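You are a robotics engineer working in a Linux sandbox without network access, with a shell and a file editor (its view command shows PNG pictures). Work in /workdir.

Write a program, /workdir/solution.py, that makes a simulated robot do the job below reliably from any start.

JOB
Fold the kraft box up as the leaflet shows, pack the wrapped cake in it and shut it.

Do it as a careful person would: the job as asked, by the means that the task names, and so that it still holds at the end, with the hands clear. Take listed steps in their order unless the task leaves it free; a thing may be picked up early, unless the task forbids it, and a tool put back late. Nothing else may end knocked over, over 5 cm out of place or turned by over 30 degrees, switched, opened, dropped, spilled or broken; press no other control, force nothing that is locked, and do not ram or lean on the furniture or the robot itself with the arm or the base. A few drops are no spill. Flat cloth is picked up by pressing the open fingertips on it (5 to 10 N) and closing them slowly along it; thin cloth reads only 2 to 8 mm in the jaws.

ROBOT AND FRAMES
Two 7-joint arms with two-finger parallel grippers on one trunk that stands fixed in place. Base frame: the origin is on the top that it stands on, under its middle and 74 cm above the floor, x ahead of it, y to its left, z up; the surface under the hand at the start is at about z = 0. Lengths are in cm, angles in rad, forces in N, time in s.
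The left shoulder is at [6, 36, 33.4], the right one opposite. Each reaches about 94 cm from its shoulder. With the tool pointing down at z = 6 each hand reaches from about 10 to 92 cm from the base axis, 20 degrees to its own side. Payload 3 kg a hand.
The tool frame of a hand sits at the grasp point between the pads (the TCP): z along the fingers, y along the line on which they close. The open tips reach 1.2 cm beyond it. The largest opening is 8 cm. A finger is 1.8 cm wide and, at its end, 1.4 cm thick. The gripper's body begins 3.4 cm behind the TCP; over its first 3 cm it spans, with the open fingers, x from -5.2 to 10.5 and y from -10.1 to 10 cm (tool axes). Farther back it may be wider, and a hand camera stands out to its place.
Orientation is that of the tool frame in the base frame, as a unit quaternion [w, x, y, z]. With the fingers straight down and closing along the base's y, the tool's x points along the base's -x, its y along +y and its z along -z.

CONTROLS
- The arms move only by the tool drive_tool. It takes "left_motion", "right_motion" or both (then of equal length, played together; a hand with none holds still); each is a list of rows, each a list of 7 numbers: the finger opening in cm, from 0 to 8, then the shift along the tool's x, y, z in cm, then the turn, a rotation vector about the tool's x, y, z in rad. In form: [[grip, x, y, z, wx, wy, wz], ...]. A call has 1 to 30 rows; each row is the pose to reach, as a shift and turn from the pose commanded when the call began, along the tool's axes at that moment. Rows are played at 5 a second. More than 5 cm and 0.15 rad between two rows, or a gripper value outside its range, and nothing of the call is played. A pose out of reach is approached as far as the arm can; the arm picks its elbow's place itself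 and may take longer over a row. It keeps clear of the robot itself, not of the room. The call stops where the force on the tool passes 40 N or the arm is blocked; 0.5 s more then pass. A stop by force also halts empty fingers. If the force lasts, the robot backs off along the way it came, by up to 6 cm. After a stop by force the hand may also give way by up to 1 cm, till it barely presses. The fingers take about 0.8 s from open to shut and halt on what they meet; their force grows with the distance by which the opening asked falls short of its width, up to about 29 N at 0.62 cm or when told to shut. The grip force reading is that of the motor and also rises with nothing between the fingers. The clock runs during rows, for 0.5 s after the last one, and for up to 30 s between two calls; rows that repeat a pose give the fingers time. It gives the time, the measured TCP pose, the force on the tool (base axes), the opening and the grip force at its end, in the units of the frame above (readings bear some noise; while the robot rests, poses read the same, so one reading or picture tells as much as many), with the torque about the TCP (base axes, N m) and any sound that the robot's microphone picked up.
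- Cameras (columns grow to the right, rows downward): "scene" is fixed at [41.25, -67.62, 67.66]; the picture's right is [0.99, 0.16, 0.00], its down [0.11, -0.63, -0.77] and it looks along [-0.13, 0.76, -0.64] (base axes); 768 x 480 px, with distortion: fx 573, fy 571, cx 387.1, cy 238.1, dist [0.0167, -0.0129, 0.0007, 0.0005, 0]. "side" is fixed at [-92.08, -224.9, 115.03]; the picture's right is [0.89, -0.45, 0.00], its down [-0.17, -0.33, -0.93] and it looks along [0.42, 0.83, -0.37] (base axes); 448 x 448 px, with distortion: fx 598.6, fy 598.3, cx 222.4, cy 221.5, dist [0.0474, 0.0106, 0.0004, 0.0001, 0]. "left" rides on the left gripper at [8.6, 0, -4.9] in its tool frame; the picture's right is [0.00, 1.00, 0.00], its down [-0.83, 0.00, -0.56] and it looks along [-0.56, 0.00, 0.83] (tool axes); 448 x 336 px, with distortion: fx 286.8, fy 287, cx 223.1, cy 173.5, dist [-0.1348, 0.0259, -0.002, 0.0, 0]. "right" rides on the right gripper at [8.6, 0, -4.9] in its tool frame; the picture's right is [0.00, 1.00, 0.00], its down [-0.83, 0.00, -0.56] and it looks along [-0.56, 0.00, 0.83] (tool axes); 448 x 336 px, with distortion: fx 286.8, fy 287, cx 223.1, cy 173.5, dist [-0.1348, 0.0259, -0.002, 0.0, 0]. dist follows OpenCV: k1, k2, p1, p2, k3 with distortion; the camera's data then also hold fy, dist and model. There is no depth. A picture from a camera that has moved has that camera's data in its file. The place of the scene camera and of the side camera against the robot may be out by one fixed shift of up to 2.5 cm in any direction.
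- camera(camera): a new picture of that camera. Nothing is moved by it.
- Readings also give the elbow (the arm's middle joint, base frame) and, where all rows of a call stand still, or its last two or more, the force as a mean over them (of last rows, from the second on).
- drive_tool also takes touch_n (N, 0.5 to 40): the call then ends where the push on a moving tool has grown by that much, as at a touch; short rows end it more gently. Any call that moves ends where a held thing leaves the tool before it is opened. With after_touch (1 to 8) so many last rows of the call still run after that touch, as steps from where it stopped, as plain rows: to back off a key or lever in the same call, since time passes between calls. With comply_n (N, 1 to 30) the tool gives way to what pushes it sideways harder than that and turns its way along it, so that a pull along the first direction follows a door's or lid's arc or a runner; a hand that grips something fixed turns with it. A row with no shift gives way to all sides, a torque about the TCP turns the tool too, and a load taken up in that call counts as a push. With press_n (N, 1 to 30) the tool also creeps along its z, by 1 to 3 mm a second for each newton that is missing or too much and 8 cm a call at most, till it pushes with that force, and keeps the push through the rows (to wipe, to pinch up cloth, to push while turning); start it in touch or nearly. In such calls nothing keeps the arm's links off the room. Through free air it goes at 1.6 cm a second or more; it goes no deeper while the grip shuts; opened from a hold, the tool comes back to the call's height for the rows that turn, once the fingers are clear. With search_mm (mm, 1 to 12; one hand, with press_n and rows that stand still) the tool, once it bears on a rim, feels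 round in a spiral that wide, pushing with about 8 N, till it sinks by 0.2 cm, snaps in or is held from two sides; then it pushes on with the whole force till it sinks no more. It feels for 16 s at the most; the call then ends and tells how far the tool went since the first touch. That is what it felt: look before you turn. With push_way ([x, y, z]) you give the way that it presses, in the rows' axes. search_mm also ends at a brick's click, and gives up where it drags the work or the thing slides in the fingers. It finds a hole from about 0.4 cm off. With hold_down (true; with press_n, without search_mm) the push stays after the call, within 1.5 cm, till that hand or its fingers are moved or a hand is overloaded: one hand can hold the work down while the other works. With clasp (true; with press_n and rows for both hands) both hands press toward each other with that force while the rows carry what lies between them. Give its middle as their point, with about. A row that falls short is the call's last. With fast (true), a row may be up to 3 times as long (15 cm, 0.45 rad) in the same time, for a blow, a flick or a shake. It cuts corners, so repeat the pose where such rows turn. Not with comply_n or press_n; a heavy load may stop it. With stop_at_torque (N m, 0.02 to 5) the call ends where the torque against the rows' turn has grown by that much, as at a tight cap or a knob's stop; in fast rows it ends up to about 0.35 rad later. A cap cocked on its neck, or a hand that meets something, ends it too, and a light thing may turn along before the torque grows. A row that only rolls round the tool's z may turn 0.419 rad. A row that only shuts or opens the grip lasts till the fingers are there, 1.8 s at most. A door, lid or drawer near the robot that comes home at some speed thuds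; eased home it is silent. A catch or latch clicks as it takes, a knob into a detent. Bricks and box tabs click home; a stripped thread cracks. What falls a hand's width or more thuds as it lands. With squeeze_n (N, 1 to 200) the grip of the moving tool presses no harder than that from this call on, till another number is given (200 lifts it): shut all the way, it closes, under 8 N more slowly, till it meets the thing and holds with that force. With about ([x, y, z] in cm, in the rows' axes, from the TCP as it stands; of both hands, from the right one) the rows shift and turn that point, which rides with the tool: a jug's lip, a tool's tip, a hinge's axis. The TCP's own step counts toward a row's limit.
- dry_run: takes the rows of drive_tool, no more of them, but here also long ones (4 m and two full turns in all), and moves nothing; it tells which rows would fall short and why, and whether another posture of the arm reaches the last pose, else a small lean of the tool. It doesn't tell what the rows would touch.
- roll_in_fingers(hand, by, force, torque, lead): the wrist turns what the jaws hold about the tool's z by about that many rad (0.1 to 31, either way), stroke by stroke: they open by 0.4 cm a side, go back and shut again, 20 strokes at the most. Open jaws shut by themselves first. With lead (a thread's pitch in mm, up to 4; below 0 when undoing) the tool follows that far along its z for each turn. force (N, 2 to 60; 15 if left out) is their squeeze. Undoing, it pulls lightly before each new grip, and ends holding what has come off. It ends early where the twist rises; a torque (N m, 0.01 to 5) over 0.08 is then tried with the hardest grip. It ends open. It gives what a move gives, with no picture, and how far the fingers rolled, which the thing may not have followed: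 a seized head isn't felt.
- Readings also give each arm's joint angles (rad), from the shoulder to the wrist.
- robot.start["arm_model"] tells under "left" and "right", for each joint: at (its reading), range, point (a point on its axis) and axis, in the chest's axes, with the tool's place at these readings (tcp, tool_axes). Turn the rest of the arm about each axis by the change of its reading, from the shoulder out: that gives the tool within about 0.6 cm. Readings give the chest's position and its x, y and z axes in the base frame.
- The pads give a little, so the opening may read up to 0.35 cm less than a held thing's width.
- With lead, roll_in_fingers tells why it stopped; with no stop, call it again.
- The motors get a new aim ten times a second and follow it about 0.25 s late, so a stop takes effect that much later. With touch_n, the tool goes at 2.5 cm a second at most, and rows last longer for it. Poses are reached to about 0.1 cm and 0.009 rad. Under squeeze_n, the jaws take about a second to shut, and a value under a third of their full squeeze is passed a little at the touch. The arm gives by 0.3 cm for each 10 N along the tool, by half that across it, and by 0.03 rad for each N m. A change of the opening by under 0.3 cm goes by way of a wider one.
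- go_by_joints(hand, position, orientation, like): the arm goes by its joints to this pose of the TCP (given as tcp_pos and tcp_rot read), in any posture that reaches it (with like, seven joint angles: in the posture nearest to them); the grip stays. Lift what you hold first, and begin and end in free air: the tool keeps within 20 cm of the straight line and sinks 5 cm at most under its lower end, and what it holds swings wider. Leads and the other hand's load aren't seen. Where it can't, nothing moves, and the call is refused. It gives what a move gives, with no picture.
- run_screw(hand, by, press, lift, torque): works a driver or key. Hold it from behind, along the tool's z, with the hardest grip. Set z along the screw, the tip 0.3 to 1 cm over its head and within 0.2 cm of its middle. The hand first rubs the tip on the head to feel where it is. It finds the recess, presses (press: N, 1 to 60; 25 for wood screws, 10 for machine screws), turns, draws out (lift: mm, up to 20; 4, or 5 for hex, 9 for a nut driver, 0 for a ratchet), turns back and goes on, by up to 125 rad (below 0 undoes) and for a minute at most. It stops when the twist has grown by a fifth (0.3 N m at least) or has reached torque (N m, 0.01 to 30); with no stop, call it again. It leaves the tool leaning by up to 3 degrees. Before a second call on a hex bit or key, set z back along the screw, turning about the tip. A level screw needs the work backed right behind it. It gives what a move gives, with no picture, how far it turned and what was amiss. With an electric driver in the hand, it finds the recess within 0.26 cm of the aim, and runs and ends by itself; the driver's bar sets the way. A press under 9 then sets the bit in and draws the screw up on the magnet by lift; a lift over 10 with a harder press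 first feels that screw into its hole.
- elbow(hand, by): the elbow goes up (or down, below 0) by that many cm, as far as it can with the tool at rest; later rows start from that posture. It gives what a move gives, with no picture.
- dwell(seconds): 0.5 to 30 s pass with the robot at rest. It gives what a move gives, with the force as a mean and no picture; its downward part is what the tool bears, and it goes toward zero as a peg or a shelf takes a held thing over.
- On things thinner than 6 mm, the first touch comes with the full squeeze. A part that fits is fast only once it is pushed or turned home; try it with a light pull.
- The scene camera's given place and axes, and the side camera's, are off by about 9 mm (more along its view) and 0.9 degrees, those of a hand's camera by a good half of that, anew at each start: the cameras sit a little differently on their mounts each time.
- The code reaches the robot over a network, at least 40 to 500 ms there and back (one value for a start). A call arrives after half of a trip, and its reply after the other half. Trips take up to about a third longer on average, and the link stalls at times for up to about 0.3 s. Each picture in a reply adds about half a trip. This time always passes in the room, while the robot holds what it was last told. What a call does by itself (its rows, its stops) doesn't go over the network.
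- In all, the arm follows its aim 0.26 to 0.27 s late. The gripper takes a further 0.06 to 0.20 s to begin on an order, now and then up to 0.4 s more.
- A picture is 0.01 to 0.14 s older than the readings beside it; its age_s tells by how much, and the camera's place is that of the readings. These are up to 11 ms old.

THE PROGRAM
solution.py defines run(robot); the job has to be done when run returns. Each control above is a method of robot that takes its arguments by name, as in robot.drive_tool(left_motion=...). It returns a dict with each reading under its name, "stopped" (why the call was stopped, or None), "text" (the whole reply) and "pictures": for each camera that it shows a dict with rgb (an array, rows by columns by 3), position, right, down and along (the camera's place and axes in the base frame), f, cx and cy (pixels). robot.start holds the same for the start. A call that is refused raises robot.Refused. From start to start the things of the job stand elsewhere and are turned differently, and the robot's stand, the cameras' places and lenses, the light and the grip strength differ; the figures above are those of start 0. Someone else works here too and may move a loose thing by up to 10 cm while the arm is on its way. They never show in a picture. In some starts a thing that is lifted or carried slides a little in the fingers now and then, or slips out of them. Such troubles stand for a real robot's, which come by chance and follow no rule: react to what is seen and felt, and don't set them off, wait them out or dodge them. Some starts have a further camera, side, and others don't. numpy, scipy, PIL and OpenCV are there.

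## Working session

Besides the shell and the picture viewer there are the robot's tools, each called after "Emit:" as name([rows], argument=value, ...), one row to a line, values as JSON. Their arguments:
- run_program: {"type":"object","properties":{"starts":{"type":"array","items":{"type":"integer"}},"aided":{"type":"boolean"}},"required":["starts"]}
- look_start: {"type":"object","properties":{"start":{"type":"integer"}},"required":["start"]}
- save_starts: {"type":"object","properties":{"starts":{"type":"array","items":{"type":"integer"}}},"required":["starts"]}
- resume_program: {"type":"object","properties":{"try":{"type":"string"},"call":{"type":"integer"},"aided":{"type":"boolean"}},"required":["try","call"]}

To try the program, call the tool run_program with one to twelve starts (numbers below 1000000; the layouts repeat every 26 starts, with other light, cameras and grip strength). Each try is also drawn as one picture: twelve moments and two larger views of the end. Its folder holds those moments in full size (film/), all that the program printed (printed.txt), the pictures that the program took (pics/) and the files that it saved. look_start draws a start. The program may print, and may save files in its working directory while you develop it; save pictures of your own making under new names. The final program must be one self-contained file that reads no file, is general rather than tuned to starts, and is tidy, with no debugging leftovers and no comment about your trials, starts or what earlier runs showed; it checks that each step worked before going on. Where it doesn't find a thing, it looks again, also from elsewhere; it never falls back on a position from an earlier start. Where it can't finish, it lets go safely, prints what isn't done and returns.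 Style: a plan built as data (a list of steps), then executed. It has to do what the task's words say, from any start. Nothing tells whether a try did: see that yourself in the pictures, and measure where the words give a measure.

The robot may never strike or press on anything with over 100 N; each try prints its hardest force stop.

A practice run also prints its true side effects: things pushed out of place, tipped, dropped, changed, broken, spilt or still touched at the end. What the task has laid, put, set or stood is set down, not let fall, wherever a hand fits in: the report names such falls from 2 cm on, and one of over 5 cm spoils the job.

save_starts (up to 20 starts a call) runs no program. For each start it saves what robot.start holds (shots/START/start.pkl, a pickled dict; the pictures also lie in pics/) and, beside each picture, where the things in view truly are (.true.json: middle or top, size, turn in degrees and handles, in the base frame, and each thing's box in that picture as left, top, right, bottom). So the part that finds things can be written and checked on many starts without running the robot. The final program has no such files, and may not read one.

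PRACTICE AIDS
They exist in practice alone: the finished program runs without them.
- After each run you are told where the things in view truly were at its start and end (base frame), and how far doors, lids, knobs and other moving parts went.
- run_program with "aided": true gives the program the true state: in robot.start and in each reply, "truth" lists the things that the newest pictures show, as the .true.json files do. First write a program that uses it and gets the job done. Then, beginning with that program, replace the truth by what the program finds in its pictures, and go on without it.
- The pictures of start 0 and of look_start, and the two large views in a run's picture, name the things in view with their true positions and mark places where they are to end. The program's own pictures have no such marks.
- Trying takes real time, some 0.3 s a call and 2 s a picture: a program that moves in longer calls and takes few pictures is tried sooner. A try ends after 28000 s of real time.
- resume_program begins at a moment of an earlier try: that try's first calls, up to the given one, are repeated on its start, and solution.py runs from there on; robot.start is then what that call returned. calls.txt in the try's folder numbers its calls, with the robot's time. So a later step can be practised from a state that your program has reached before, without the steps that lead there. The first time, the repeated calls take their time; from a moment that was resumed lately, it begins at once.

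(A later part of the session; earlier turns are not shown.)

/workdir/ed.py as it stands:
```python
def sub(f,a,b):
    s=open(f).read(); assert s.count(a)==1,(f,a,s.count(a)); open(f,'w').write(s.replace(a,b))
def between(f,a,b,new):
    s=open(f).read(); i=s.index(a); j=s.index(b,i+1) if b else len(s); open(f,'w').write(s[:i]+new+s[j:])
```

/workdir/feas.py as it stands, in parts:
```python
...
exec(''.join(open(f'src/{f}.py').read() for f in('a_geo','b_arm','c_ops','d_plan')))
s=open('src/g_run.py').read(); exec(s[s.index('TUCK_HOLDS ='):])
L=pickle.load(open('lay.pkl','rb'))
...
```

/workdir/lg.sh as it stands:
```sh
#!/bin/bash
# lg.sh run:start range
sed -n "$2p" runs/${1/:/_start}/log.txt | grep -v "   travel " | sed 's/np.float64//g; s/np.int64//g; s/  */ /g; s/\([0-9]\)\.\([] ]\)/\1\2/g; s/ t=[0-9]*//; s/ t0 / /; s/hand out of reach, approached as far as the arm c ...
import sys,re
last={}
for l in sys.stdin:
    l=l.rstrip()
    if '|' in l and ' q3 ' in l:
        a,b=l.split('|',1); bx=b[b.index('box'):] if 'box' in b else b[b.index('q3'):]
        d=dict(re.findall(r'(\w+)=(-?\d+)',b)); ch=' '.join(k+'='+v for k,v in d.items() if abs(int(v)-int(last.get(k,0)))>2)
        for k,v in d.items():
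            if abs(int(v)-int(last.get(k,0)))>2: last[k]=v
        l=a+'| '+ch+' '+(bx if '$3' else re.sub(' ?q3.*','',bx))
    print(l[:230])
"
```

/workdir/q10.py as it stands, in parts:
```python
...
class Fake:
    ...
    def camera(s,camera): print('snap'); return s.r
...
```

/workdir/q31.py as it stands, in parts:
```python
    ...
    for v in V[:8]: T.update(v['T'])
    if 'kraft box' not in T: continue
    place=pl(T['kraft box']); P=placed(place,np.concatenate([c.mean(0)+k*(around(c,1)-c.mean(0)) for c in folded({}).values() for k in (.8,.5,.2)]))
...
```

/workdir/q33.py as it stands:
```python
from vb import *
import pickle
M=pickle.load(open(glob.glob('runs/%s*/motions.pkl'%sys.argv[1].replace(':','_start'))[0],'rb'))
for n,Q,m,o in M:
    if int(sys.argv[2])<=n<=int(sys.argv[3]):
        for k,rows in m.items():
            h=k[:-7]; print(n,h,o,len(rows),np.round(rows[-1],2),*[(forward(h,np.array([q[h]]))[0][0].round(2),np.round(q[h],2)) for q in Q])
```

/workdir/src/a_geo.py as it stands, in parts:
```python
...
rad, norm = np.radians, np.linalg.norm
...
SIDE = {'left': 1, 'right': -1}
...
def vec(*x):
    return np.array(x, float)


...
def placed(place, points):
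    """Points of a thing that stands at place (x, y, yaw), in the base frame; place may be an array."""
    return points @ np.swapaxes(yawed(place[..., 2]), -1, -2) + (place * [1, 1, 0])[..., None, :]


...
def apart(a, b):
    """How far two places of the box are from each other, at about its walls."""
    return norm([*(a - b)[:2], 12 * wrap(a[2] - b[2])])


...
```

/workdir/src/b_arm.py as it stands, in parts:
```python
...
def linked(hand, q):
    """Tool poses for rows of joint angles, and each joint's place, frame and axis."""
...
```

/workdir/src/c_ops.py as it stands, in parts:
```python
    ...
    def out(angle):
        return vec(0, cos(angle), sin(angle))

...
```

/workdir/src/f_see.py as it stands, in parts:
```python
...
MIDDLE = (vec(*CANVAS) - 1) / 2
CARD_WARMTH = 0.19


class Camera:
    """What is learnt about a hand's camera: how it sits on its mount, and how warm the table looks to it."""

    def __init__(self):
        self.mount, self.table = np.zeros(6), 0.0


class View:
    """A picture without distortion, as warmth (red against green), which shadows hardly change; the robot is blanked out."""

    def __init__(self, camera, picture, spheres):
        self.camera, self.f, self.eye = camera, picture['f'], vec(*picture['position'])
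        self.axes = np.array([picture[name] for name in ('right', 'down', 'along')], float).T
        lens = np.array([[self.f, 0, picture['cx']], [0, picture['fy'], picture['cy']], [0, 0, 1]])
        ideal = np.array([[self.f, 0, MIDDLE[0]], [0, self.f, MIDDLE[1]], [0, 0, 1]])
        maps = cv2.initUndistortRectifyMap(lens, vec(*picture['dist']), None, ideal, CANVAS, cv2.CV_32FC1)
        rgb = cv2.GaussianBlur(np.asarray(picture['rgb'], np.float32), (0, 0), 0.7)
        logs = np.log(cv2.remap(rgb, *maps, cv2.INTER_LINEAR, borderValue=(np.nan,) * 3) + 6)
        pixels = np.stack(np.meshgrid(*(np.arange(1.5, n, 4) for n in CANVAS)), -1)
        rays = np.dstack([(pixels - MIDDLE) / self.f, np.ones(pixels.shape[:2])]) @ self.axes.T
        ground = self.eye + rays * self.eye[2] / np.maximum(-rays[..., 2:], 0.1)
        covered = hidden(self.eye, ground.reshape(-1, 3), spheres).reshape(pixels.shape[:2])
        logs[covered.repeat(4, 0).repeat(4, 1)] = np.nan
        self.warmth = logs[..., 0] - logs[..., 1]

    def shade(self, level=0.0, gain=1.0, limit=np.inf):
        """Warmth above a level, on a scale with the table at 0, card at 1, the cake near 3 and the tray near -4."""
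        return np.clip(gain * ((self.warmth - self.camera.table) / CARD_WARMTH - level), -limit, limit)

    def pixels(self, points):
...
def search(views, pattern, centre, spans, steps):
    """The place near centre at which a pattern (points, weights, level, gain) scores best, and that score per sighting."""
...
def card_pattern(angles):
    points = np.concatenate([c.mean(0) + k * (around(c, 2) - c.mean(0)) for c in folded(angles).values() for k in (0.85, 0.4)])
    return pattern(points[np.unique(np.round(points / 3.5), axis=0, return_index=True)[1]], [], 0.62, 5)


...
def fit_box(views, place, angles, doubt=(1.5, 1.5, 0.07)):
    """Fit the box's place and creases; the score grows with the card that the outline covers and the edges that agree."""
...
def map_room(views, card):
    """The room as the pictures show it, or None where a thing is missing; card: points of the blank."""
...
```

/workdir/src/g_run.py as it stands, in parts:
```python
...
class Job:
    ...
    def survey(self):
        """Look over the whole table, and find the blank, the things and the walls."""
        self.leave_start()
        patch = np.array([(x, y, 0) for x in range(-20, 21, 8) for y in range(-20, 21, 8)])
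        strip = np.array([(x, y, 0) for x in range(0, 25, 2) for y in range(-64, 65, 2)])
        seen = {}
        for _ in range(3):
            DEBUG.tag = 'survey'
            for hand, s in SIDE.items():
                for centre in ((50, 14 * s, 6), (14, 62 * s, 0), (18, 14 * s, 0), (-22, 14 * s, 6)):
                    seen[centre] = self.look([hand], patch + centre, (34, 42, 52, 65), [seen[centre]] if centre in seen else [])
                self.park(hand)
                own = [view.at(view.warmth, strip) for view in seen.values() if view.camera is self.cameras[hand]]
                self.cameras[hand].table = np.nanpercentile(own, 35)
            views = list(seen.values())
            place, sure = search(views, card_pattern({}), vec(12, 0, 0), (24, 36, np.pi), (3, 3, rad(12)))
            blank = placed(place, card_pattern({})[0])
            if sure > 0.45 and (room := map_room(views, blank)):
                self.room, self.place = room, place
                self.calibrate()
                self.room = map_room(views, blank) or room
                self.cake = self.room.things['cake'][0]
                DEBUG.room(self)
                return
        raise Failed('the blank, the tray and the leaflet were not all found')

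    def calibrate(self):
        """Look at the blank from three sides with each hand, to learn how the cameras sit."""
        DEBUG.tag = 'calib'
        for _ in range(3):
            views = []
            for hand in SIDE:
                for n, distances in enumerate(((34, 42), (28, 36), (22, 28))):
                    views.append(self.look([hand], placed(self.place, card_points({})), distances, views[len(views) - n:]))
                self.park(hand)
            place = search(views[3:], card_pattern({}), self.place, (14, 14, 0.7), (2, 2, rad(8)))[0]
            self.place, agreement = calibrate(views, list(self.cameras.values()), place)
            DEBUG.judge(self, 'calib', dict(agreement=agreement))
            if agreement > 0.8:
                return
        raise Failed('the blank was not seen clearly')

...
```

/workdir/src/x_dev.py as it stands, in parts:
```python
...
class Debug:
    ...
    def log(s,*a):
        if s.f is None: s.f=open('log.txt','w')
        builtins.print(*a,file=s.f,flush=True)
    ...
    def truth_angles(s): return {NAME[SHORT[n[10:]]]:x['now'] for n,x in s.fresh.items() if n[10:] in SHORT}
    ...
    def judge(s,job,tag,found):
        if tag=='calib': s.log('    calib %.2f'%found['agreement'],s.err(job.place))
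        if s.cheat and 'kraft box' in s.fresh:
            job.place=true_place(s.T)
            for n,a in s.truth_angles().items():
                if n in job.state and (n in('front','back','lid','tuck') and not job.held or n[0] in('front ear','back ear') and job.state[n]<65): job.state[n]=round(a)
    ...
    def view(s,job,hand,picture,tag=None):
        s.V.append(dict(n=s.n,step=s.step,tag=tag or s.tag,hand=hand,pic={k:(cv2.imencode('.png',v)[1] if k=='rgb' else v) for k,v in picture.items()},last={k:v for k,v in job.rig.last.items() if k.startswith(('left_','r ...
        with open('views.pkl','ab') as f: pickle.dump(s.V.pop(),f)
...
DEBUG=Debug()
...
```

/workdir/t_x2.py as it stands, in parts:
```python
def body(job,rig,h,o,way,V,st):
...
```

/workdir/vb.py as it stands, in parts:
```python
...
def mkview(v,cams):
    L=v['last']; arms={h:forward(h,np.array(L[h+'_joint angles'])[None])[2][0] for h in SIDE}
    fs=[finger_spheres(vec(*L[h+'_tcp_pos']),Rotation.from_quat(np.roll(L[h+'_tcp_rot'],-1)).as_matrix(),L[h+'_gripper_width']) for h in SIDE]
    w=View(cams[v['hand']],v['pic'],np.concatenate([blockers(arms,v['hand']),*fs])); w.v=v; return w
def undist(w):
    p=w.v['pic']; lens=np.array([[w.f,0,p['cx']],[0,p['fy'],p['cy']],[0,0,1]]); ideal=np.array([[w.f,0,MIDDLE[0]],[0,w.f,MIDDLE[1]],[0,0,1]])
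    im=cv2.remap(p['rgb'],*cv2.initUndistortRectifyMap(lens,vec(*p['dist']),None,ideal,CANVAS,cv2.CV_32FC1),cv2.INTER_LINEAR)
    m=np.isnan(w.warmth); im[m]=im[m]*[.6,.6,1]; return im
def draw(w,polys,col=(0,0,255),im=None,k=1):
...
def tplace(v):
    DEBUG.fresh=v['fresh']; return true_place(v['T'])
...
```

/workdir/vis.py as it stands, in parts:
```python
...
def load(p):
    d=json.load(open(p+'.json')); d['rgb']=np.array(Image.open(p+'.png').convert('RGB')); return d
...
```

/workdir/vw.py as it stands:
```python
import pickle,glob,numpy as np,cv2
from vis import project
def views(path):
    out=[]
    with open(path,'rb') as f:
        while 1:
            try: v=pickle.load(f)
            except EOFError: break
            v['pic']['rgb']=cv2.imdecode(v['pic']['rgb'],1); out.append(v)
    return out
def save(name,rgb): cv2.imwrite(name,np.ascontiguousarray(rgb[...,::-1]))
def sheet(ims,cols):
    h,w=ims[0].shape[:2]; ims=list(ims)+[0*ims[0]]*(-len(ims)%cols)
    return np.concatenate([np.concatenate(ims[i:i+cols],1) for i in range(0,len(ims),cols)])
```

```bash
cd /workdir && grep -h -A1 "would meet\|out of reach" runs/06[3-9]_*/log.txt | grep -v "^--" | sed 's/  */ /g; s/hand out of reach, approached as far as the arm can//; s/q \[[^]]*\]//g' | paste - - | cut -c1-250 | head -50; ls runs/020_*/ runs/*/guard.pkl
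```

```text
 !! left : row 2 (row 2: joint 5, 6 at its end (1 is at the shoulder); short by 0.2 cm and 0.122 rad)	 ?? arms 1.3 22/10 | l body 3.8 #21 at [ 20. -18. 26.]  | r body 14.2 #10 at [ 31. -28. 24.] 
 !! left : row 1 (row 1: joint 5, 6 at its end (1 is at the shoulder); short by 0.1 cm and 0.07 rad)	 ?? arms 1.5 22/10 | l body 4.3 #21 at [ 21. -18. 26.]  | r body 14.2 #10 at [ 31. -28. 24.] 
 !! left : row 1 (row 1: joint 5, 6 at its end (1 is at the shoulder); short by 0.4 cm and 0.07 rad)	 !! heard: click, click
 !! left : row 5 (row 5: joint 5, 6 at its end (1 is at the shoulder); short by 2.5 cm and 0.017 rad)	 ?? arms 2.0 22/10 | l body 4.1 #21 at [ 20. -18. 26.]  | r body 14.2 #10 at [ 31. -28. 24.] 
 !! left : row 6 (row 6: the arm would meet the robot's body; short by 2.4 cm and 0.0 rad)	 ?? arms 6.8 25/23 | l body -0.7 #22 at [ 3. -1. 30.]  | r body 25.7 #2 at [34. -0. 29.] 
 !! right : row 1 (row 1: joint 5, 6 at its end (1 is at the shoulder); short by 0.1 cm and 0.087 rad)	 ?? arms 2.3 2/22 | l body 21.9 #21 at [42. 30. 38.]  | r body 9.2 #21 at [28. 17. 26.] 
 !! right : row 5 (row 5: joint 5, 6 at its end (1 is at the shoulder); short by 2.4 cm and 0.017 rad)	 ?? arms 3.2 2/22 | l body 21.8 #21 at [42. 30. 38.]  | r body 9.3 #21 at [28. 17. 28.] 
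 !! right : row 1 (row 1: joint 5, 6 at its end (1 is at the shoulder); short by 0.2 cm and 0.087 rad)	 ?? arms 1.7 2/22 | l body 18.3 #2 at [35. 28. 24.]  | r body 6.2 #21 at [24. 18. 26.] 
 !! right : row 5 (row 5: joint 5, 6 at its end (1 is at the shoulder); short by 2.4 cm and 0.017 rad)	 ?? arms 2.6 2/22 | l body 18.3 #2 at [35. 28. 24.]  | r body 6.2 #21 at [24. 18. 28.] 
 !! left : row 5 (row 5: the arm would meet the robot's body; short by 2.2 cm and 0.0 rad)	 ?? arms 13.3 15/0 | l body 3.3 #11 at [10. 4. 17.]  | r body 20.8 #22 at [34. 8. 47.] 
 !! left : row 1 (row 1: joint 5, 6 at its end (1 is at the shoulder); short by 0.1 cm and 0.07 rad)	 ?? arms 1.3 22/10 | l body 12.3 #21 at [ 30. -16. 26.]  | r body 25.3 #21 at [ 45. -28. 38.] 
 !! left : row 5 (row 5: joint 5, 6 at its end (1 is at the shoulder); short by 2.4 cm and 0.017 rad)	 ?? arms 2.3 22/10 | l body 12.1 #21 at [ 30. -15. 28.]  | r body 25.3 #21 at [ 45. -28. 38.] 
 !! left : row 1 (row 1: the arm would meet the robot's body; short by 1.0 cm and 0.0 rad)	 ?? arms 16.9 19/30 | l body 1.5 #10 at [ 14. -25. 10.]  | r body 16.8 #28 at [-12. -28. 60.] 
 !! left : row 2 (row 2: the arm would meet the robot's body; short by 0.6 cm and 0.0 rad)	 ?? arms 8.0 19/30 | l body 0.4 #15 at [ 13. -27. 15.]  | r body 26.1 #21 at [ 42. -17. 33.] 
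runs/020_start5/guard.pkl
runs/020_start6/guard.pkl
runs/020_start8/guard.pkl

runs/020_start5/:
calls.txt
film
film.png
guard.pkl
log.txt
pics
printed.txt
solution.py

runs/020_start6/:
calls.txt
film
film.png
guard.pkl
log.txt
pics
printed.txt
solution.py

runs/020_start8/:
calls.txt
film
film.png
guard.pkl
log.txt
pics
printed.txt
solution.py
```

```bash
cd /workdir && ./lg.sh 069:63 348,456 | cut -c1-170 | grep -v "fits\|tray" | head -90
```

```text
CK 440 lower_cake {'front': 87, 'tuck': 55, ('front ear', 1): 90, ('front ear', -1): 90, 'back': 85, 'lid': -85, ('back ear', 1): 90, ('back ear', -1): 90, ('outer', 1): 
== right (1,) spare 3.5 [(('right', ('tuck', -1, 25, -1)), array([ 20., -5., 569]))]
 cake 0.89 [-0.13 0.11 0.13]
444 slid r [-4.3 20.8 12.4] F [-1 0 0] g=0.17 | B=86 lbe=90 li=92 lw=-11 lo=90 lt=88 L=-82 rbe=90 ri=92 rw=12 ro=90 rt=87 T=64 box [-0 -0.4 -0.5]
 room here 3.5
 cake 0.87 [-0.14 0.13 0.24]
shift cake right (0, -1, -9, 0) [-20 -12.5 93.24244703]
pick 1.4 right (0, -1, -9, 0) [8.38849243]
 cake 0.70 [ 0.1 -0.06 -0.29]
458 cake r [ -5.7 -24.6 4.5] F [-0 -0 1] g=5.59 | F=84 lfe=90 rfe=90 box [0.1 0.1 0.1]
FAILED there is no clear way for an arm
 ?? arms 14.3 30/19 | l body 16.8 #28 at [-12 28 60] q [-0.43 -0.89 -0 2.75 0 1.28 -0.44] | r body 1.6 #19 at [16 17 29] q [ 1.25 0.54 0.17 2.21 0.15 0.34 -1.24]
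CK 468 lower_cake {'front': 84, 'tuck': 57, ('front ear', 1): 90, ('front ear', -1): 90, 'back': 86, 'lid': -85, ('back ear', 1): 90, ('back ear', -1): 90, ('outer', 1): 
 cake 0.88 [ 0.15 -0.12 -0.51]
== right (1,) spare 3.5 []
 cake 0.88 [-0.07 -0.11 -0.29]
 room here 3.5
 cake 0.87 [-0.13 0.16 -0.18]
shift cake right (0, -1, -9, 0) [-20 -12.5 92.82816039]
pick 1.3 right (0, -1, -9, 0) [8.55377292]
 cake 0.70 [ 0.12 -0.06 -0.69]
483 cake r [ -5.6 -24.9 4.6] F [ 1 -1 -0] g=5.62 |  box [0 0.2 0.3]
FAILED there is no clear way for an arm
 ?? arms 14.1 30/19 | l body 16.8 #28 at [-12 28 60] q [-0.43 -0.89 0 2.75 0 1.28 -0.44] | r body 1.5 #19 at [16 17 29] q [ 1.25 0.53 0.17 2.21 0.16 0.34 -1.23]
CK 493 lower_cake {'front': 84, 'tuck': 57, ('front ear', 1): 90, ('front ear', -1): 90, 'back': 86, 'lid': -85, ('back ear', 1): 90, ('back ear', -1): 90, ('outer', 1): 
 cake 0.88 [ 0.24 -0.17 -0.23]
== right (1,) spare 3.4 []
 cake 0.89 [-0.04 -0.14 -0.02]
 room here 3.6
 cake 0.87 [-0.05 0.13 0.1 ]
shift cake right (0, -1, -9, 0) [-20 -12.5 93.10727804]
pick 1.4 right (0, -1, -9, 0) [8.43902972]
 cake 0.69 [ 0.18 -0.07 -0.37]
508 cake r [ -5.5 -24.6 4.5] F [-0 -1 -1] g=5.62 |  box [0 0.2 0.3]
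FAILED there is no clear way for an arm
 ?? arms 14.4 30/19 | l body 16.8 #28 at [-12 28 60] q [-0.43 -0.89 -0 2.75 -0 1.28 -0.43] | r body 1.7 #19 at [16 17 29] q [ 1.24 0.54 0.18 2.21 0.16 0.33 -1.24]
CK 518 lower_cake {'front': 83, 'tuck': 57, ('front ear', 1): 90, ('front ear', -1): 90, 'back': 87, 'lid': -85, ('back ear', 1): 90, ('back ear', -1): 90, ('outer', 1): 
 cake 0.88 [ 0.05 -0.07 -0.55]
== right (1,) spare 3.3 []
 cake 0.88 [-0.09 -0.14 -0.37]
 room here 3.5
 cake 0.87 [-0.13 0.13 -0.23]
shift cake right (0, -1, -18, 0) [ 22.5 -65 12.7746992]
pick 1.4 right (0, -1, -18, 0) [8.47860353]
 cake 0.65 [ 0.15 -0.13 -1.36]
533 cake r [ -5.7 -24.8 4.5] F [ 0 0 -0] g=5.61 |  box [0 0.2 0.4]
 ?? arms 59.7 28/30 | l body 16.8 #28 at [-11 28 60] q [-0.43 -0.88 0 2.75 -0 1.28 -0.43] | r body 16.4 #21 at [ 21 -63 27] q [-1.25 0.23 0.17 2.71 0.09 0.51 -2.96]
 cake 0.92 [ 0.05 -0.27 -0.38]
pick 3.2 right (0, -1, 0, 0) [29.01845909]
 cake 0.75 [ 0.03 -0.09 -0.39]
 !! stopped in row 4 (right hand): the force on the tool passed its limit at 40 N (the readings are from after the stop); the commanded pose is now the measured one
 ?? arms 58.5 28/30 | l body 16.8 #28 at [-11 28 60] q [-0.43 -0.89 0 2.75 -0 1.28 -0.43] | r body 9.9 #21 at [ 18 -57 27] q [-1 0.12 -0.04 2.91 0.04 0.12 -2.88]
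FAILED a hand was stopped on its way
CK 550 lower_cake {'front': 83, 'tuck': 57, ('front ear', 1): 90, ('front ear', -1): 90, 'back': 87, 'lid': -86, ('back ear', 1): 90, ('back ear', -1): 90, ('outer', 1): 
 cake 0.92 [ 0.2 -0.28 0.44]
```

```bash
cd /workdir && cat > q35.py <<'E'
from vb import *
import pickle,re
def smin(h,q):
    at,axes,joints=linked(h,q); J=np.stack([np.c_[np.cross(axis,at-point)/100,axis] for point,_,axis in joints],-1); return np.linalg.svd(J,compute_uv=False)[:,-1]
allq=[]
for d in sorted(glob.glob('runs/06[3-9]_*')):
    try: M=pickle.load(open(d+'/motions.pkl','rb'))
    except Exception: continue
    L=open(d+'/log.txt').read().split('\n')
    for i,l in enumerate(L):
        m=re.search(r'\((\w+) hand\): the force on the tool passed',l)
        if m and '??' in L[i+1]:
            q=re.search(m[1][0]+r' body.*?q \[([^]]*)\]',L[i+1]); q=np.array([list(map(float,q[1].split()))]); print(d,i,m[1],q[0],'%.3f'%smin(m[1],q)[0],re.search(r'at \d+ N',l)[0])
    for n,Q,m,o in M:
        for k in m:
            h=k[:-7]; allq.append((d[5:],n,h,np.array(Q[-1][h]),o))
S=np.array([smin(h,q[None])[0] for _,_,h,q,_ in allq]); print(np.percentile(S,[0,.5,1,2,5,10,25,50]))
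seen=set()
for i in np.argsort(S)[:150]:
    a=allq[i]; key=(a[0],a[1]//15)
    if key not in seen: seen.add(key); print(a[:3],a[3],'%.3f'%S[i],list(a[4]))
E
python3 q35.py; python3 q33.py 069:63 541 546
```

```text
runs/064_start27 13 right [ 0.98  0.21  0.01  2.88 -0.13  0.05  0.18] 0.113 at 40 N
runs/066_start61 318 right [ 1.49  0.49 -0.33  2.23  0.45  0.4   0.74] 0.195 at 42 N
runs/066_start61 328 left [ 0.56 -0.01  0.58  2.81 -0.41  0.83 -3.15] 0.113 at 43 N
runs/067_start29 91 right [ 1.16  0.48  0.    2.46 -0.    0.21 -0.23] 0.229 at 40 N
runs/067_start29 377 left [1.13 0.65 0.09 1.84 0.15 0.68 1.49] 0.177 at 50 N
runs/067_start29 399 left [ 1.31  0.64 -0.08  1.89 -0.18  0.56  1.12] 0.182 at 47 N
runs/067_start29 422 left [ 1.32  0.65 -0.09  1.88 -0.19  0.55  1.1 ] 0.181 at 46 N
runs/067_start29 445 left [ 1.32  0.66 -0.09  1.87 -0.16  0.54  1.04] 0.180 at 45 N
runs/067_start34 405 right [ 1.25  0.39  0.03  2.38  0.01  0.38 -2.97] 0.224 at 40 N
runs/067_start34 414 right [ 1.25  0.39  0.03  2.37 -0.03  0.39  0.22] 0.224 at 40 N
runs/067_start34 424 left [ 2.12  0.23 -0.75  2.71 -0.26  0.7  -3.6 ] 0.118 at 40 N
runs/067_start34 434 right [1.19 0.39 0.08 2.37 0.   0.39 0.18] 0.221 at 40 N
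runs/067_start34 443 right [ 1.25  0.4   0.03  2.36  0.03  0.39 -2.98] 0.223 at 40 N
runs/067_start34 452 right [1.25 0.4  0.03 2.37 0.   0.39 0.19] 0.223 at 40 N
runs/067_start39 119 right [ 0.97  0.22 -0.03  2.78  0.31  0.11 -0.92] 0.102 at 40 N
runs/067_start54 476 left [1.28 0.44 0.05 2.31 0.9  0.11 0.35] 0.100 at 42 N
runs/067_start54 506 left [1.2  0.47 0.11 2.26 0.92 0.13 0.24] 0.107 at 45 N
runs/067_start54 538 left [ 0.82  0.27  0.27  2.53  0.62  0.41 -0.58] 0.178 at 59 N
runs/067_start61 193 right [ 1.43  0.6  -0.28  2.04  0.31  0.53 -1.48] 0.196 at 43 N
runs/067_start61 511 right [ 0.99  0.69 -0.    1.81 -0.    0.66 -1.9 ] 0.174 at 40 N
runs/069_start63 447 right [-1.    0.12 -0.04  2.91  0.04  0.12 -2.88] 0.111 at 40 N
runs/069_start68 141 right [ 0.75  0.33 -0.01  2.83 -0.04 -0.02 -0.85] 0.166 at 40 N
[0.01 0.04 0.05 0.06 0.08 0.1  0.14 0.18]
('067_start72', 576, 'right') [-0.24  0.01  1.39  2.85 -0.05  0.29  0.33] 0.008 []
('069_start71', 571, 'right') [-0.2  -0.01  1.27  2.88  0.03  0.27  0.21] 0.015 []
('067_start61', 339, 'right') [-0.79  0.06  1.77  2.77  1.    0.42 -0.6 ] 0.018 []
('067_start54', 343, 'right') [ 0.26  0.12  0.39  2.98 -0.59  0.03 -1.13] 0.021 []
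('069_start56', 363, 'right') [ 0.29  0.12  0.38  2.98 -0.54  0.04 -1.07] 0.023 ['touch_n']
('066_start53', 360, 'left') [ 0.33  0.66  0.99  2.29  1.72 -0.19 -0.96] 0.023 []
('067_start57', 620, 'right') [ 0.29 -0.03  0.98  2.97  0.14  0.2  -0.09] 0.024 ['touch_n']
('069_start69', 361, 'right') [ 0.27  0.13  0.41  2.97 -0.52  0.05 -1.22] 0.025 ['touch_n']
('067_start72', 433, 'left') [ 1.95  0.01 -1.29  2.71  0.85  0.53 -0.64] 0.026 []
('067_start34', 416, 'left') [-1.2   0.14  1.46  2.8   0.6   0.6  -0.91] 0.027 []
('067_start64', 78, 'right') [ 2.16  0.12 -1.31  2.84 -0.27  0.43  0.82] 0.028 []
('066_start57', 402, 'right') [-0.98  0.12  1.42  2.79  0.64  0.6  -0.93] 0.028 []
('066_start61', 346, 'left') [-1.36 -0.13  1.51  2.55  0.77  0.95 -1.91] 0.030 []
('069_start79', 274, 'left') [ 2.32 -0.02 -1.18  2.77 -0.01  0.41  0.5 ] 0.030 []
('067_start39', 637, 'left') [ 1.1  -0.09 -1.    2.87  0.65  0.3  -0.36] 0.032 []
('067_start39', 484, 'right') [ 2.29 -0.18 -1.95  2.92  0.32  0.34 -2.4 ] 0.037 ['touch_n']
('069_start58', 481, 'right') [ 1.17  0.13 -0.02  2.89 -0.7   0.02 -0.68] 0.037 ['squeeze_n']
('067_start44', 358, 'left') [ 1.63 -0.01 -1.18  2.81  0.81  0.65 -1.03] 0.037 []
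('067_start54', 601, 'left') [ 0.81  0.53  0.56  2.19  1.79 -0.07 -0.66] 0.038 []
('067_start29', 175, 'left') [ 0.82 -0.06 -1.16  2.92  0.66  0.84  0.31] 0.039 []
('067_start29', 199, 'left') [ 0.82 -0.09 -1.16  2.92  0.62  0.83  0.35] 0.040 []
('066_start64', 72, 'right') [-0.05  0.2   1.17  2.88  0.56 -0.02 -2.9 ] 0.040 []
('066_start53', 411, 'right') [-1.09  0.24  1.5   2.83  0.45  0.51 -0.76] 0.040 []
('066_start61', 393, 'right') [ 0.61  0.54  0.62  2.21  1.71 -0.04 -0.68] 0.040 []
('069_start73', 158, 'left') [-1.2   0.01  1.29  2.87  0.78  0.87  0.3 ] 0.041 []
('066_start61', 340, 'left') [-1.38 -0.07  1.38  2.55  0.81  1.05 -2.07] 0.042 []
('069_start69', 430, 'left') [ 1.39 -0.22 -0.5   2.99  1.12  0.21 -0.4 ] 0.042 []
('066_start61', 132, 'left') [ 1.11 -0.1  -1.13  2.93  0.61  0.82  0.35] 0.043 []
('069_start52', 251, 'right') [ 1.67  0.19 -0.39  2.85  0.61  0.09  0.72] 0.043 ['touch_n']
('067_start64', 72, 'right') [ 2.19  0.03 -1.12  2.83 -0.33  0.51  1.09] 0.043 []
('069_start67', 537, 'left') [ 0.02  0.17  1.05  2.73 -0.44  0.36  0.53] 0.043 []
('067_start61', 395, 'left') [-1.18  0.27  1.52  2.84  0.38  0.5  -0.73] 0.044 []
('066_start61', 107, 'left') [ 1.09 -0.07 -1.1   2.92  0.65  0.83  0.31] 0.044 []
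('069_start58', 498, 'right') [ 1.77  0.02 -1.27  2.55  1.05  0.79 -1.37] 0.045 []
('069_start73', 271, 'right') [ 1.7   0.19 -0.42  2.85  0.63  0.12  0.62] 0.045 ['touch_n']
('067_start34', 421, 'left') [-1.42  0.26  2.09  2.93  0.61  0.38 -0.52] 0.045 []
('067_start72', 100, 'right') [ 0.26  0.23  0.79  2.86 -0.11 -0.08 -2.16] 0.046 []
('067_start44', 363, 'left') [ 1.77 -0.24 -0.92  2.94  0.7   0.38 -0.55] 0.047 []
('067_start61', 539, 'right') [ 1.09  0.21  0.08  2.79 -0.97  0.07 -0.24] 0.047 ['squeeze_n']
('067_start54', 641, 'left') [ 0.81  0.54  0.53  2.2   1.49 -0.02 -0.43] 0.048 []
('067_start34', 320, 'left') [ 1.18 -0.28 -1.23  2.86  0.71  0.49 -1.48] 0.048 []
('067_start34', 277, 'right') [ 1.73  0.19 -0.47  2.84  0.5   0.13  1.38] 0.048 []
('069_start68', 517, 'left') [-0.84  0.57  1.83  3.04  0.93 -0.21 -1.95] 0.048 []
('069_start55', 292, 'right') [ 1.64  0.19 -0.39  2.84  0.58  0.12  0.62] 0.049 ['touch_n']
('066_start53', 294, 'left') [ 0.18  0.28  0.94  2.63  2.23  0.12 -1.32] 0.051 []
('067_start44', 375, 'left') [ 1.95  0.3  -0.82  2.83  1.17  0.24 -0.76] 0.051 []
('067_start61', 408, 'left') [-0.43  0.29  1.16  2.92  0.4   0.12 -0.42] 0.051 []
('067_start39', 57, 'right') [ 1.75  0.05 -1.04  2.81 -0.28  0.51  1.06] 0.052 []
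('067_start54', 531, 'left') [ 0.33  0.16  0.84  2.66  1.96  0.14 -0.9 ] 0.052 []
('066_start72', 330, 'left') [ 1.71  0.19 -0.47  2.84  0.43  0.14  1.52] 0.052 []
('069_start52', 271, 'left') [ 1.57 -0.05 -0.99  2.76  0.74  0.51 -0.65] 0.052 []
('066_start64', 78, 'right') [-0.15  0.23  1.03  2.82  0.42  0.06 -3.  ] 0.052 []
('067_start72', 437, 'left') [ 1.83  0.14 -1.22  2.67  1.11  0.71 -0.88] 0.052 ['squeeze_n']
('067_start39', 147, 'right') [ 0.01  0.07  0.82  2.87  0.6   0.12 -1.32] 0.053 []
('069_start73', 131, 'left') [-1.11  0.04  1.2   2.86  0.75  0.84  0.32] 0.053 []
('067_start29', 334, 'right') [ 1.61  0.2  -0.37  2.82  0.52  0.12  0.72] 0.053 []
('069_start68', 364, 'right') [ 1.76  0.23 -0.51  2.78  0.75  0.17  0.29] 0.053 ['touch_n']
('069_start58', 615, 'left') [ 0.04  0.25  1.11  2.69 -0.61  0.4   0.75] 0.054 []
('066_start57', 415, 'right') [-0.3   0.24  1.1   2.88  0.57  0.18 -0.58] 0.054 []
('069_start52', 267, 'left') [ 1.43 -0.05 -1.1   2.7   0.68  0.71 -0.81] 0.054 []
('066_start53', 424, 'right') [-0.35  0.29  1.12  2.89  0.39  0.13 -0.4 ] 0.055 []
('067_start61', 136, 'left') [-1.1   0.    1.18  2.86  0.75  0.87  0.31] 0.056 []
('066_start72', 363, 'left') [ 1.12  0.12 -0.25  2.92  0.33  0.15  1.08] 0.056 []
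('069_start67', 130, 'left') [ 0.68  0.09  0.25  2.93 -0.2   0.13 -2.24] 0.057 []
('069_start69', 248, 'left') [ 0.33  0.03  0.81  2.74 -0.12  0.35 -2.32] 0.057 []
('066_start53', 564, 'left') [0.95 1.11 0.02 0.87 0.15 1.93 0.14] 0.057 []
('069_start58', 611, 'left') [ 0.23 -0.1   0.98  2.74 -0.08  0.49  0.33] 0.058 []
('069_start56', 184, 'right') [-0.27  0.09 -0.07  3.    0.09  0.04 -2.33] 0.059 []
('067_start34', 310, 'right') [ 1.16  0.13 -0.29  2.9   0.32  0.16  0.99] 0.059 []
('067_start44', 208, 'right') [ 0.35  0.05  0.79  2.72 -0.15  0.36 -2.35] 0.061 []
('067_start39', 364, 'right') [ 0.67  1.06  0.14  0.88  0.52  1.37 -1.02] 0.061 []
('069_start56', 334, 'left') [ 0.82  1.05 -0.01  0.9   0.04  1.83 -0.85] 0.061 []
('066_start61', 182, 'left') [ 0.84 -0.11 -0.88  2.96  0.61  0.81  0.33] 0.061 []
('069_start73', 315, 'left') [ 0.08 -0.08  0.74  2.8   2.13  0.27 -1.65] 0.062 []
('066_start57', 250, 'left') [ 0.3   0.08  0.8   2.69 -0.21  0.36 -2.34] 0.062 []
('067_start61', 544, 'right') [ 0.81  0.22  0.4   2.79 -0.55  0.17 -0.63] 0.062 ['squeeze_n']
('066_start72', 389, 'left') [-0.23  0.27  1.03  2.72  2.27  0.34 -1.48] 0.062 []
('066_start64', 331, 'right') [-0.09  0.26  1.02  2.71  2.26  0.34 -1.46] 0.063 []
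('069_start56', 247, 'left') [ 0.35  0.07  0.78  2.7  -0.2   0.36 -2.21] 0.063 []
('067_start44', 328, 'right') [-0.53  0.08  1.13  2.67  0.56  0.6  -0.7 ] 0.063 []
('066_start61', 165, 'left') [ 0.84 -0.07 -0.87  2.94  0.65  0.84  0.29] 0.063 []
541 right {} 2 [ 8. -0. -0. -7.  0.  0.  0.] (array([ 22.63, -65.  ,   4.3 ]), array([-1.25,  0.22,  0.17,  2.71,  0.09,  0.51, -2.96])) (array([ 22.9 , -67.24,  10.86]), array([-1.26,  0.04,  0.16,  2.66,  0.11,  0.74, -2.98]))
546 right {'touch_n': 12} 4 [ 8.   -0.15  0.03  7.02 -0.    0.   -0.  ] (array([ 22.69, -65.06,  11.15]), array([-1.  , -0.11, -0.05,  2.93, -0.01,  0.32, -2.85])) (array([ 22.56, -64.91,   5.82]), array([-1.  ,  0.12, -0.04,  2.91,  0.04,  0.12, -2.88]))
```

```bash
cd /workdir && rm -rf src_old15 && cp -r src src_old15 && cat ed.py && cat > q36.py <<'E'
from vb import *
# refit all find/glance/calib views with the present vision code; compare with the truth
DEBUG.log=lambda *a:None
def table(cams,S):
    strip=np.array([(x,y,0) for x in range(0,25,2) for y in range(-64,65,2)])
    for h in SIDE:
        if hasattr(cams[h],'learn_table'): cams[h].learn_table([w for w in S if w.camera is cams[h]],strip)
        else: cams[h].table=np.nanpercentile([w.at(w.warmth,strip) for w in S if w.camera is cams[h]],35)
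for r in sys.argv[1:]:
    V=views('runs/%s/views.pkl'%r.replace(':','_start')); cams={h:Camera() for h in SIDE}
    S=[mkview(v,cams) for v in V if v['tag']=='survey'][:8]; table(cams,S)
    place,sure=search(S,card_pattern({}),vec(12,0,0),(24,36,np.pi),(3,3,rad(12)))
    room=map_room(S,placed(place,card_pattern({})[0]))
    print(r,'sure %.2f'%sure,place*D,room and (room.low.round(),room.high.round(),np.round(room.edges),{k:(p*D).round().tolist() for k,(p,_) in room.things.items()}))
    C=[mkview(v,cams) for v in V if v['tag']=='calib'][:6]
    if not C: continue
    place,q=calibrate(C,list(cams.values()),place); print('   calib %.2f'%q,(place-tplace(C[-1].v))*D)
    rows={h:[] for h in SIDE}
    for v in [v for v in V if v['tag'] in('find','glance') and 'kraft box' in v['fresh']][::2]:
        t=tplace(v); ang={**v['angles'],**{n:a for n,a in DEBUG.truth_angles().items() if abs(a-v['angles'].get(n,0))>25}}
        f=fit_box([mkview(v,cams)],t+vec(.5,-.4,.02),ang); rows[v['hand']].append((apart(f['place'],t),f['agreement']))
    for h in SIDE:
        a=np.array(rows[h]); print('   ',h,len(a),'err',np.percentile(a[:,0],[50,90,100]),'agree',np.percentile(a[:,1],[0,10,50]))
E
time python3 q36.py 069:66 069:69 067:34 067:61 2>&1 | sed 's/array//g' | cut -c1-260
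```

```text
def sub(f,a,b):
    s=open(f).read(); assert s.count(a)==1,(f,a,s.count(a)); open(f,'w').write(s.replace(a,b))
def between(f,a,b,new):
    s=open(f).read(); i=s.index(a); j=s.index(b,i+1) if b else len(s); open(f,'w').write(s[:i]+new+s[j:])
069:66 sure 0.19 [ 10.88  18.19 -57.  ] (([ -85., -108.]), ([ 66., 103.]), ([-10.,  66.]), {'leaflet': [55.0, 14.0, -86.0], 'tray': [15.0, -18.0, -55.0], 'cake': [15.0, -18.0, -55.0], 0: [14.0, -56.0, 0.0]})
069:69 sure 0.62 [  6.75 -18.94  48.75] (([ -47., -102.]), ([ 85., 107.]), ([-47.,  31.]), {'leaflet': [-32.0, -24.0, 105.0], 'tray': [20.0, 22.0, -6.0], 'cake': [20.0, 22.0, -6.0], 0: [4.0, 56.0, 0.0]})
   calib 0.90 [-0.02  0.01  0.08]
    left 19 err [0.15 0.31 0.42] agree [0.51 0.69 0.8 ]
    right 13 err [0.13 0.38 1.18] agree [0.47 0.56 0.81]
067:34 sure 0.83 [18.56 24.   93.  ] (([-41., -61.]), ([ 85., 108.]), ([-41.,  36.]), {'leaflet': [-31.0, 27.0, 90.0], 'tray': [9.0, 69.0, 62.0], 'cake': [9.0, 69.0, 62.0], 0: [17.0, 98.0, 0.0]})
   calib 0.94 [  0.05  -0.   359.81]
    left 8 err [0.17 0.35 0.56] agree [0.42 0.69 0.86]
    right 24 err [0.14 0.26 0.62] agree [0.67 0.72 0.87]
067:61 sure 0.71 [ 18.94   9.56 -59.25] (([ -85., -108.]), ([74., 96.]), ([-5., 74.]), {'leaflet': [61.0, 2.0, -100.0], 'tray': [22.0, -26.0, 91.0], 'cake': [22.0, -26.0, 91.0], 0: [20.0, -62.0, 0.0]})
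   calib 0.95 [-0.1   0.01 -0.53]
    left 8 err [0.1  0.17 0.18] agree [0.73 0.84 0.92]
    right 25 err [0.19 0.37 0.43] agree [0.62 0.81 0.89]
real	0m34.223s
user	0m51.381s
sys	0m2.815s
```

```bash
cd /workdir && cat > /tmp/e1.py <<'E'
from ed import *
f='src/f_see.py'
sub(f,"CARD_WARMTH = 0.19\n","CARD_WARMTH = 0.19, 0.235\n")
between(f,"class Camera:","class View:",'''class Camera:
    """What is learnt about a hand's camera: how it sits on its mount, and how warm the table looks to it."""

    def __init__(self):
        self.mount, self.table = np.zeros(6), np.zeros(2)

    def learn_table(self, views, points):
        """Take the table's colour from points of which most lie on bare table."""
        red = [view.at(np.where(view.burnt < 0.9, view.warmth[0], np.nan), points) for view in views]
        green = [view.at(view.warmth[1], points) for view in views]
        self.table = np.nanpercentile([np.ravel(red), np.ravel(green)], 35, axis=1)


''')
sub(f,'''    """A picture without distortion, as warmth (red against green), which shadows hardly change; the robot is blanked out."""
''','''    """A picture without distortion, as warmth, which shadows hardly change; the robot is blanked out.

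    Warmth is red against green; where red is overexposed, green against blue stands in."""
''')
sub(f,'''        logs = np.log(cv2.remap(rgb, *maps, cv2.INTER_LINEAR, borderValue=(np.nan,) * 3) + 6)
''','''        rgb = cv2.remap(rgb, *maps, cv2.INTER_LINEAR, borderValue=(np.nan,) * 3)
''')
sub(f,'''        logs[covered.repeat(4, 0).repeat(4, 1)] = np.nan
        self.warmth = logs[..., 0] - logs[..., 1]
''','''        rgb[covered.repeat(4, 0).repeat(4, 1)] = np.nan
        self.warmth = -np.diff(np.log(rgb.transpose(2, 0, 1) + 6), axis=0)
        self.burnt = np.clip((rgb[..., 0] - 240) / 10, 0, 1)
''')
sub(f,'''        return np.clip(gain * ((self.warmth - self.camera.table) / CARD_WARMTH - level), -limit, limit)
''','''        red, green = ((self.warmth[i] - self.camera.table[i]) / CARD_WARMTH[i] for i in (0, 1))
        return np.clip(gain * (red + self.burnt * np.maximum(green - red, 0) - level), -limit, limit)
''')
sub('src/g_run.py','''                own = [view.at(view.warmth, strip) for view in seen.values() if view.camera is self.cameras[hand]]
                self.cameras[hand].table = np.nanpercentile(own, 35)
''','''                self.cameras[hand].learn_table([view for view in seen.values() if view.camera is self.cameras[hand]], strip)
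''')
sub('vb.py',"np.isnan(w.warmth)","np.isnan(w.burnt)")
E
PYTHONPATH=. python3 /tmp/e1.py; time python3 q36.py 069:66 069:69 067:34 067:61 2>&1 | sed 's/array//g' | cut -c1-260; cat > q30.py <<'E'
from vb import *
d=sys.argv[1]
cams={h:Camera() for h in SIDE}; W=[mkview(v,cams) for v in views(d+'/views.pkl')][:8]
strip=np.array([(x,y,0) for x in range(0,25,2) for y in range(-64,65,2)])
for h in SIDE: cams[h].learn_table([w for w in W if w.camera is cams[h]],strip); print(cams[h].table)
ims=[np.nan_to_num(np.clip(w.shade()*100+60,0,255)) for w in W]
im=np.vstack([np.hstack(ims[:4]),np.hstack(ims[4:])]); from PIL import Image; Image.fromarray(im.astype(np.uint8)).resize((1400,532)).save('/tmp/a.png')
E
python3 q30.py runs/069_start66
```

```text
069:66 sure 0.51 [ 10.69  17.62 -56.25] (([ -85., -108.]), ([ 65., 103.]), ([-10.,  65.]), {'leaflet': [55.0, 13.0, -87.0], 'tray': [15.0, -18.0, -55.0], 'cake': [15.0, -18.0, -55.0], 0: [14.0, -56.0, 0.0]})
069:69 sure 0.71 [  7.12 -18.56  48.75] (([ -47., -103.]), ([ 85., 108.]), ([-47.,  31.]), {'leaflet': [-32.0, -24.0, 105.0], 'tray': [20.0, 22.0, -6.0], 'cake': [20.0, 22.0, -6.0], 0: [4.0, 56.0, 0.0]})
   calib 0.90 [-0.02  0.01  0.07]
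    left 19 err [0.15 0.3  0.42] agree [0.5  0.69 0.8 ]
    right 13 err [0.13 0.36 0.8 ] agree [0.52 0.58 0.81]
067:34 sure 0.86 [18.56 24.   93.  ] (([-41., -61.]), ([ 85., 108.]), ([-41.,  36.]), {'leaflet': [-31.0, 27.0, 90.0], 'tray': [9.0, 69.0, 62.0], 'cake': [9.0, 69.0, 62.0], 0: [17.0, 98.0, 0.0]})
   calib 0.94 [  0.05  -0.   359.81]
    left 8 err [0.17 0.35 0.56] agree [0.42 0.69 0.86]
    right 24 err [0.14 0.26 0.62] agree [0.7  0.73 0.87]
067:61 sure 0.78 [ 18.94   9.56 -59.25] (([ -85., -108.]), ([74., 96.]), ([-5., 74.]), {'leaflet': [61.0, 2.0, -100.0], 'tray': [22.0, -26.0, -89.0], 'cake': [22.0, -26.0, -89.0], 0: [20.0, -62.0, 0.0]})
   calib 0.95 [-0.1   0.01 -0.56]
    left 8 err [0.1  0.17 0.18] agree [0.87 0.89 0.92]
    right 25 err [0.21 0.37 0.41] agree [0.62 0.82 0.89]
[0.11 0.22]
[0.1  0.23]
real	0m34.374s
user	0m51.570s
sys	0m2.816s
```

View /tmp/a.png

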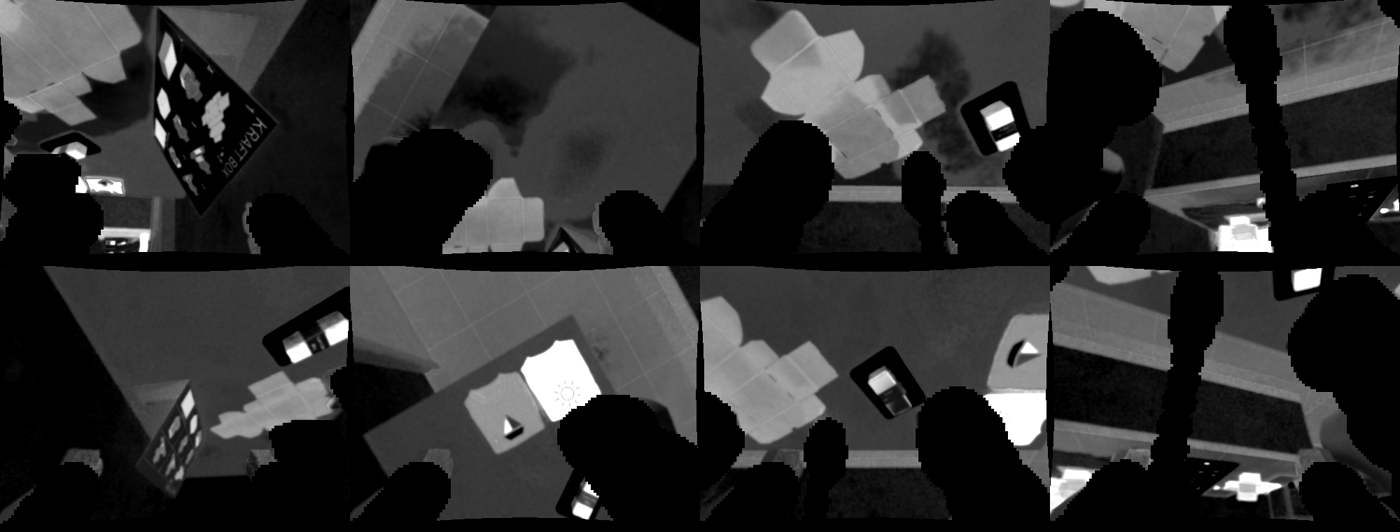

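```bash
cd /workdir && cat > /tmp/e1.py <<'E'
from ed import *
f='src/f_see.py'
sub(f,"np.nanpercentile([np.ravel(red), np.ravel(green)], 35, axis=1)","np.nanpercentile(red, 35), np.nanpercentile(green, 10)")
sub(f,"np.zeros(6), np.zeros(2)","np.zeros(6), (0, 0)")
E
PYTHONPATH=. python3 /tmp/e1.py; time python3 q36.py 069:66 069:69 069:71 067:44 2>&1 | sed 's/array//g' | cut -c1-260;python3 q30.py runs/069_start66; cat > q37.py <<'E'
import glob,re
# score margins of the confirmations, per fold
for name in ('turn_ear','fold_wing','shut_lid','roll_side','lift_flap','raise_walls'):
    out=[]
    for f in sorted(glob.glob('runs/06[79]_*/log.txt')):
        L=open(f).read().split('\n'); step=None
        for i,l in enumerate(L):
            if l.startswith('CK'): step=l.split()[2]
            if step==name and 'fits find' in l and i+1<len(L) and L[i+1].startswith(('CK','FAILED the fold','DONE')):
                s=[float(x) for x in re.findall(r'(\d+\.\d+)/',l)]
                if len(s)>1 and not any(k.startswith('FAILED') for k in L[i-4:i]): out.append(round(s[0]-max(s[1:]),2))
    print(name,len(out),sorted(out)[:25])
E
python3 q37.py
```

```text
069:66 sure 0.79 [ 10.31  17.81 -57.  ] (([ -85., -108.]), ([ 65., 103.]), ([-10.,  65.]), {'leaflet': [55.0, 13.0, -87.0], 'tray': [15.0, -18.0, -55.0], 'cake': [15.0, -18.0, -55.0], 0: [14.0, -56.0, 0.0]})
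069:69 sure 0.72 [  7.12 -18.56  48.75] (([ -47., -103.]), ([ 85., 108.]), ([-47.,  31.]), {'leaflet': [-32.0, -24.0, 105.0], 'tray': [20.0, 22.0, -6.0], 'cake': [20.0, 22.0, -6.0], 0: [4.0, 56.0, 0.0]})
   calib 0.90 [-0.02  0.02  0.07]
    left 19 err [0.15 0.3  0.41] agree [0.48 0.7  0.8 ]
    right 13 err [0.13 0.32 0.39] agree [0.51 0.59 0.84]
069:71 sure 0.81 [ 12.19 -16.12  57.  ] (([ -40., -100.]), ([ 85., 108.]), ([-40.,  36.]), {'leaflet': [-28.0, -15.0, 99.0], 'tray': [21.0, 22.0, 4.0], 'cake': [21.0, 22.0, 4.0], 0: [10.0, 60.0, 0.0]})
   calib 0.92 [ 0.02  0.01 -0.34]
    left 22 err [0.15 0.25 0.42] agree [0.37 0.74 0.84]
    right 6 err [0.19 0.32 0.42] agree [0.76 0.8  0.88]
067:44 sure 0.86 [ 13.12  18.56 -74.25] (([ -85., -106.]), ([ 66., 108.]), ([-5., 66.]), {'leaflet': [56.0, 9.0, -89.0], 'tray': [27.0, -29.0, 24.0], 'cake': [27.0, -29.0, 24.0], 0: [18.0, -60.0, 0.0]})
   calib 0.97 [ 0.1  -0.02  0.21]
    left 14 err [0.11 0.3  0.33] agree [0.83 0.86 0.88]
    right 17 err [0.17 0.33 0.5 ] agree [0.74 0.8  0.88]
(np.float32(0.114848614), np.float32(0.12491598))
(np.float32(0.10017133), np.float32(0.12229805))
turn_ear 80 [-0.03, 0.0, 0.0, 0.0, 0.0, 0.0, 0.0, 0.01, 0.03, 0.03, 0.03, 0.03, 0.04, 0.04, 0.04, 0.04, 0.04, 0.04, 0.04, 0.04, 0.04, 0.04, 0.04, 0.04, 0.04]
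fold_wing 27 [0.03, 0.03, 0.21, 0.21, 0.22, 0.22, 0.25, 0.25, 0.26, 0.32, 0.32, 0.32, 0.34, 0.4, 0.41, 0.44, 0.46, 0.48, 0.48, 0.59, 0.6, 0.62, 0.66, 0.68, 0.69]
shut_lid 13 [0.54, 0.59, 0.64, 0.64, 0.65, 0.72, 0.73, 0.75, 0.76, 0.77, 0.77, 0.82, 0.87]
roll_side 35 [0.01, 0.07, 0.1, 0.12, 0.14, 0.14, 0.15, 0.15, 0.18, 0.19, 0.2, 0.21, 0.24, 0.24, 0.26, 0.26, 0.27, 0.27, 0.28, 0.29, 0.32, 0.34, 0.34, 0.34, 0.34]
lift_flap 40 [0.03, 0.03, 0.04, 0.04, 0.04, 0.04, 0.04, 0.04, 0.05, 0.05, 0.05, 0.08, 0.19, 0.2, 0.26, 0.32, 0.32, 0.32, 0.33, 0.34, 0.34, 0.34, 0.34, 0.34, 0.35]
raise_walls 20 [-0.03, 0.0, 0.0, 0.0, 0.0, 0.0, 0.02, 0.18, 0.3, 0.32, 0.33, 0.36, 0.37, 0.42, 0.45, 0.5, 0.52, 0.53, 0.56, 0.58]
real	0m33.394s
user	0m49.881s
sys	0m2.950s
```

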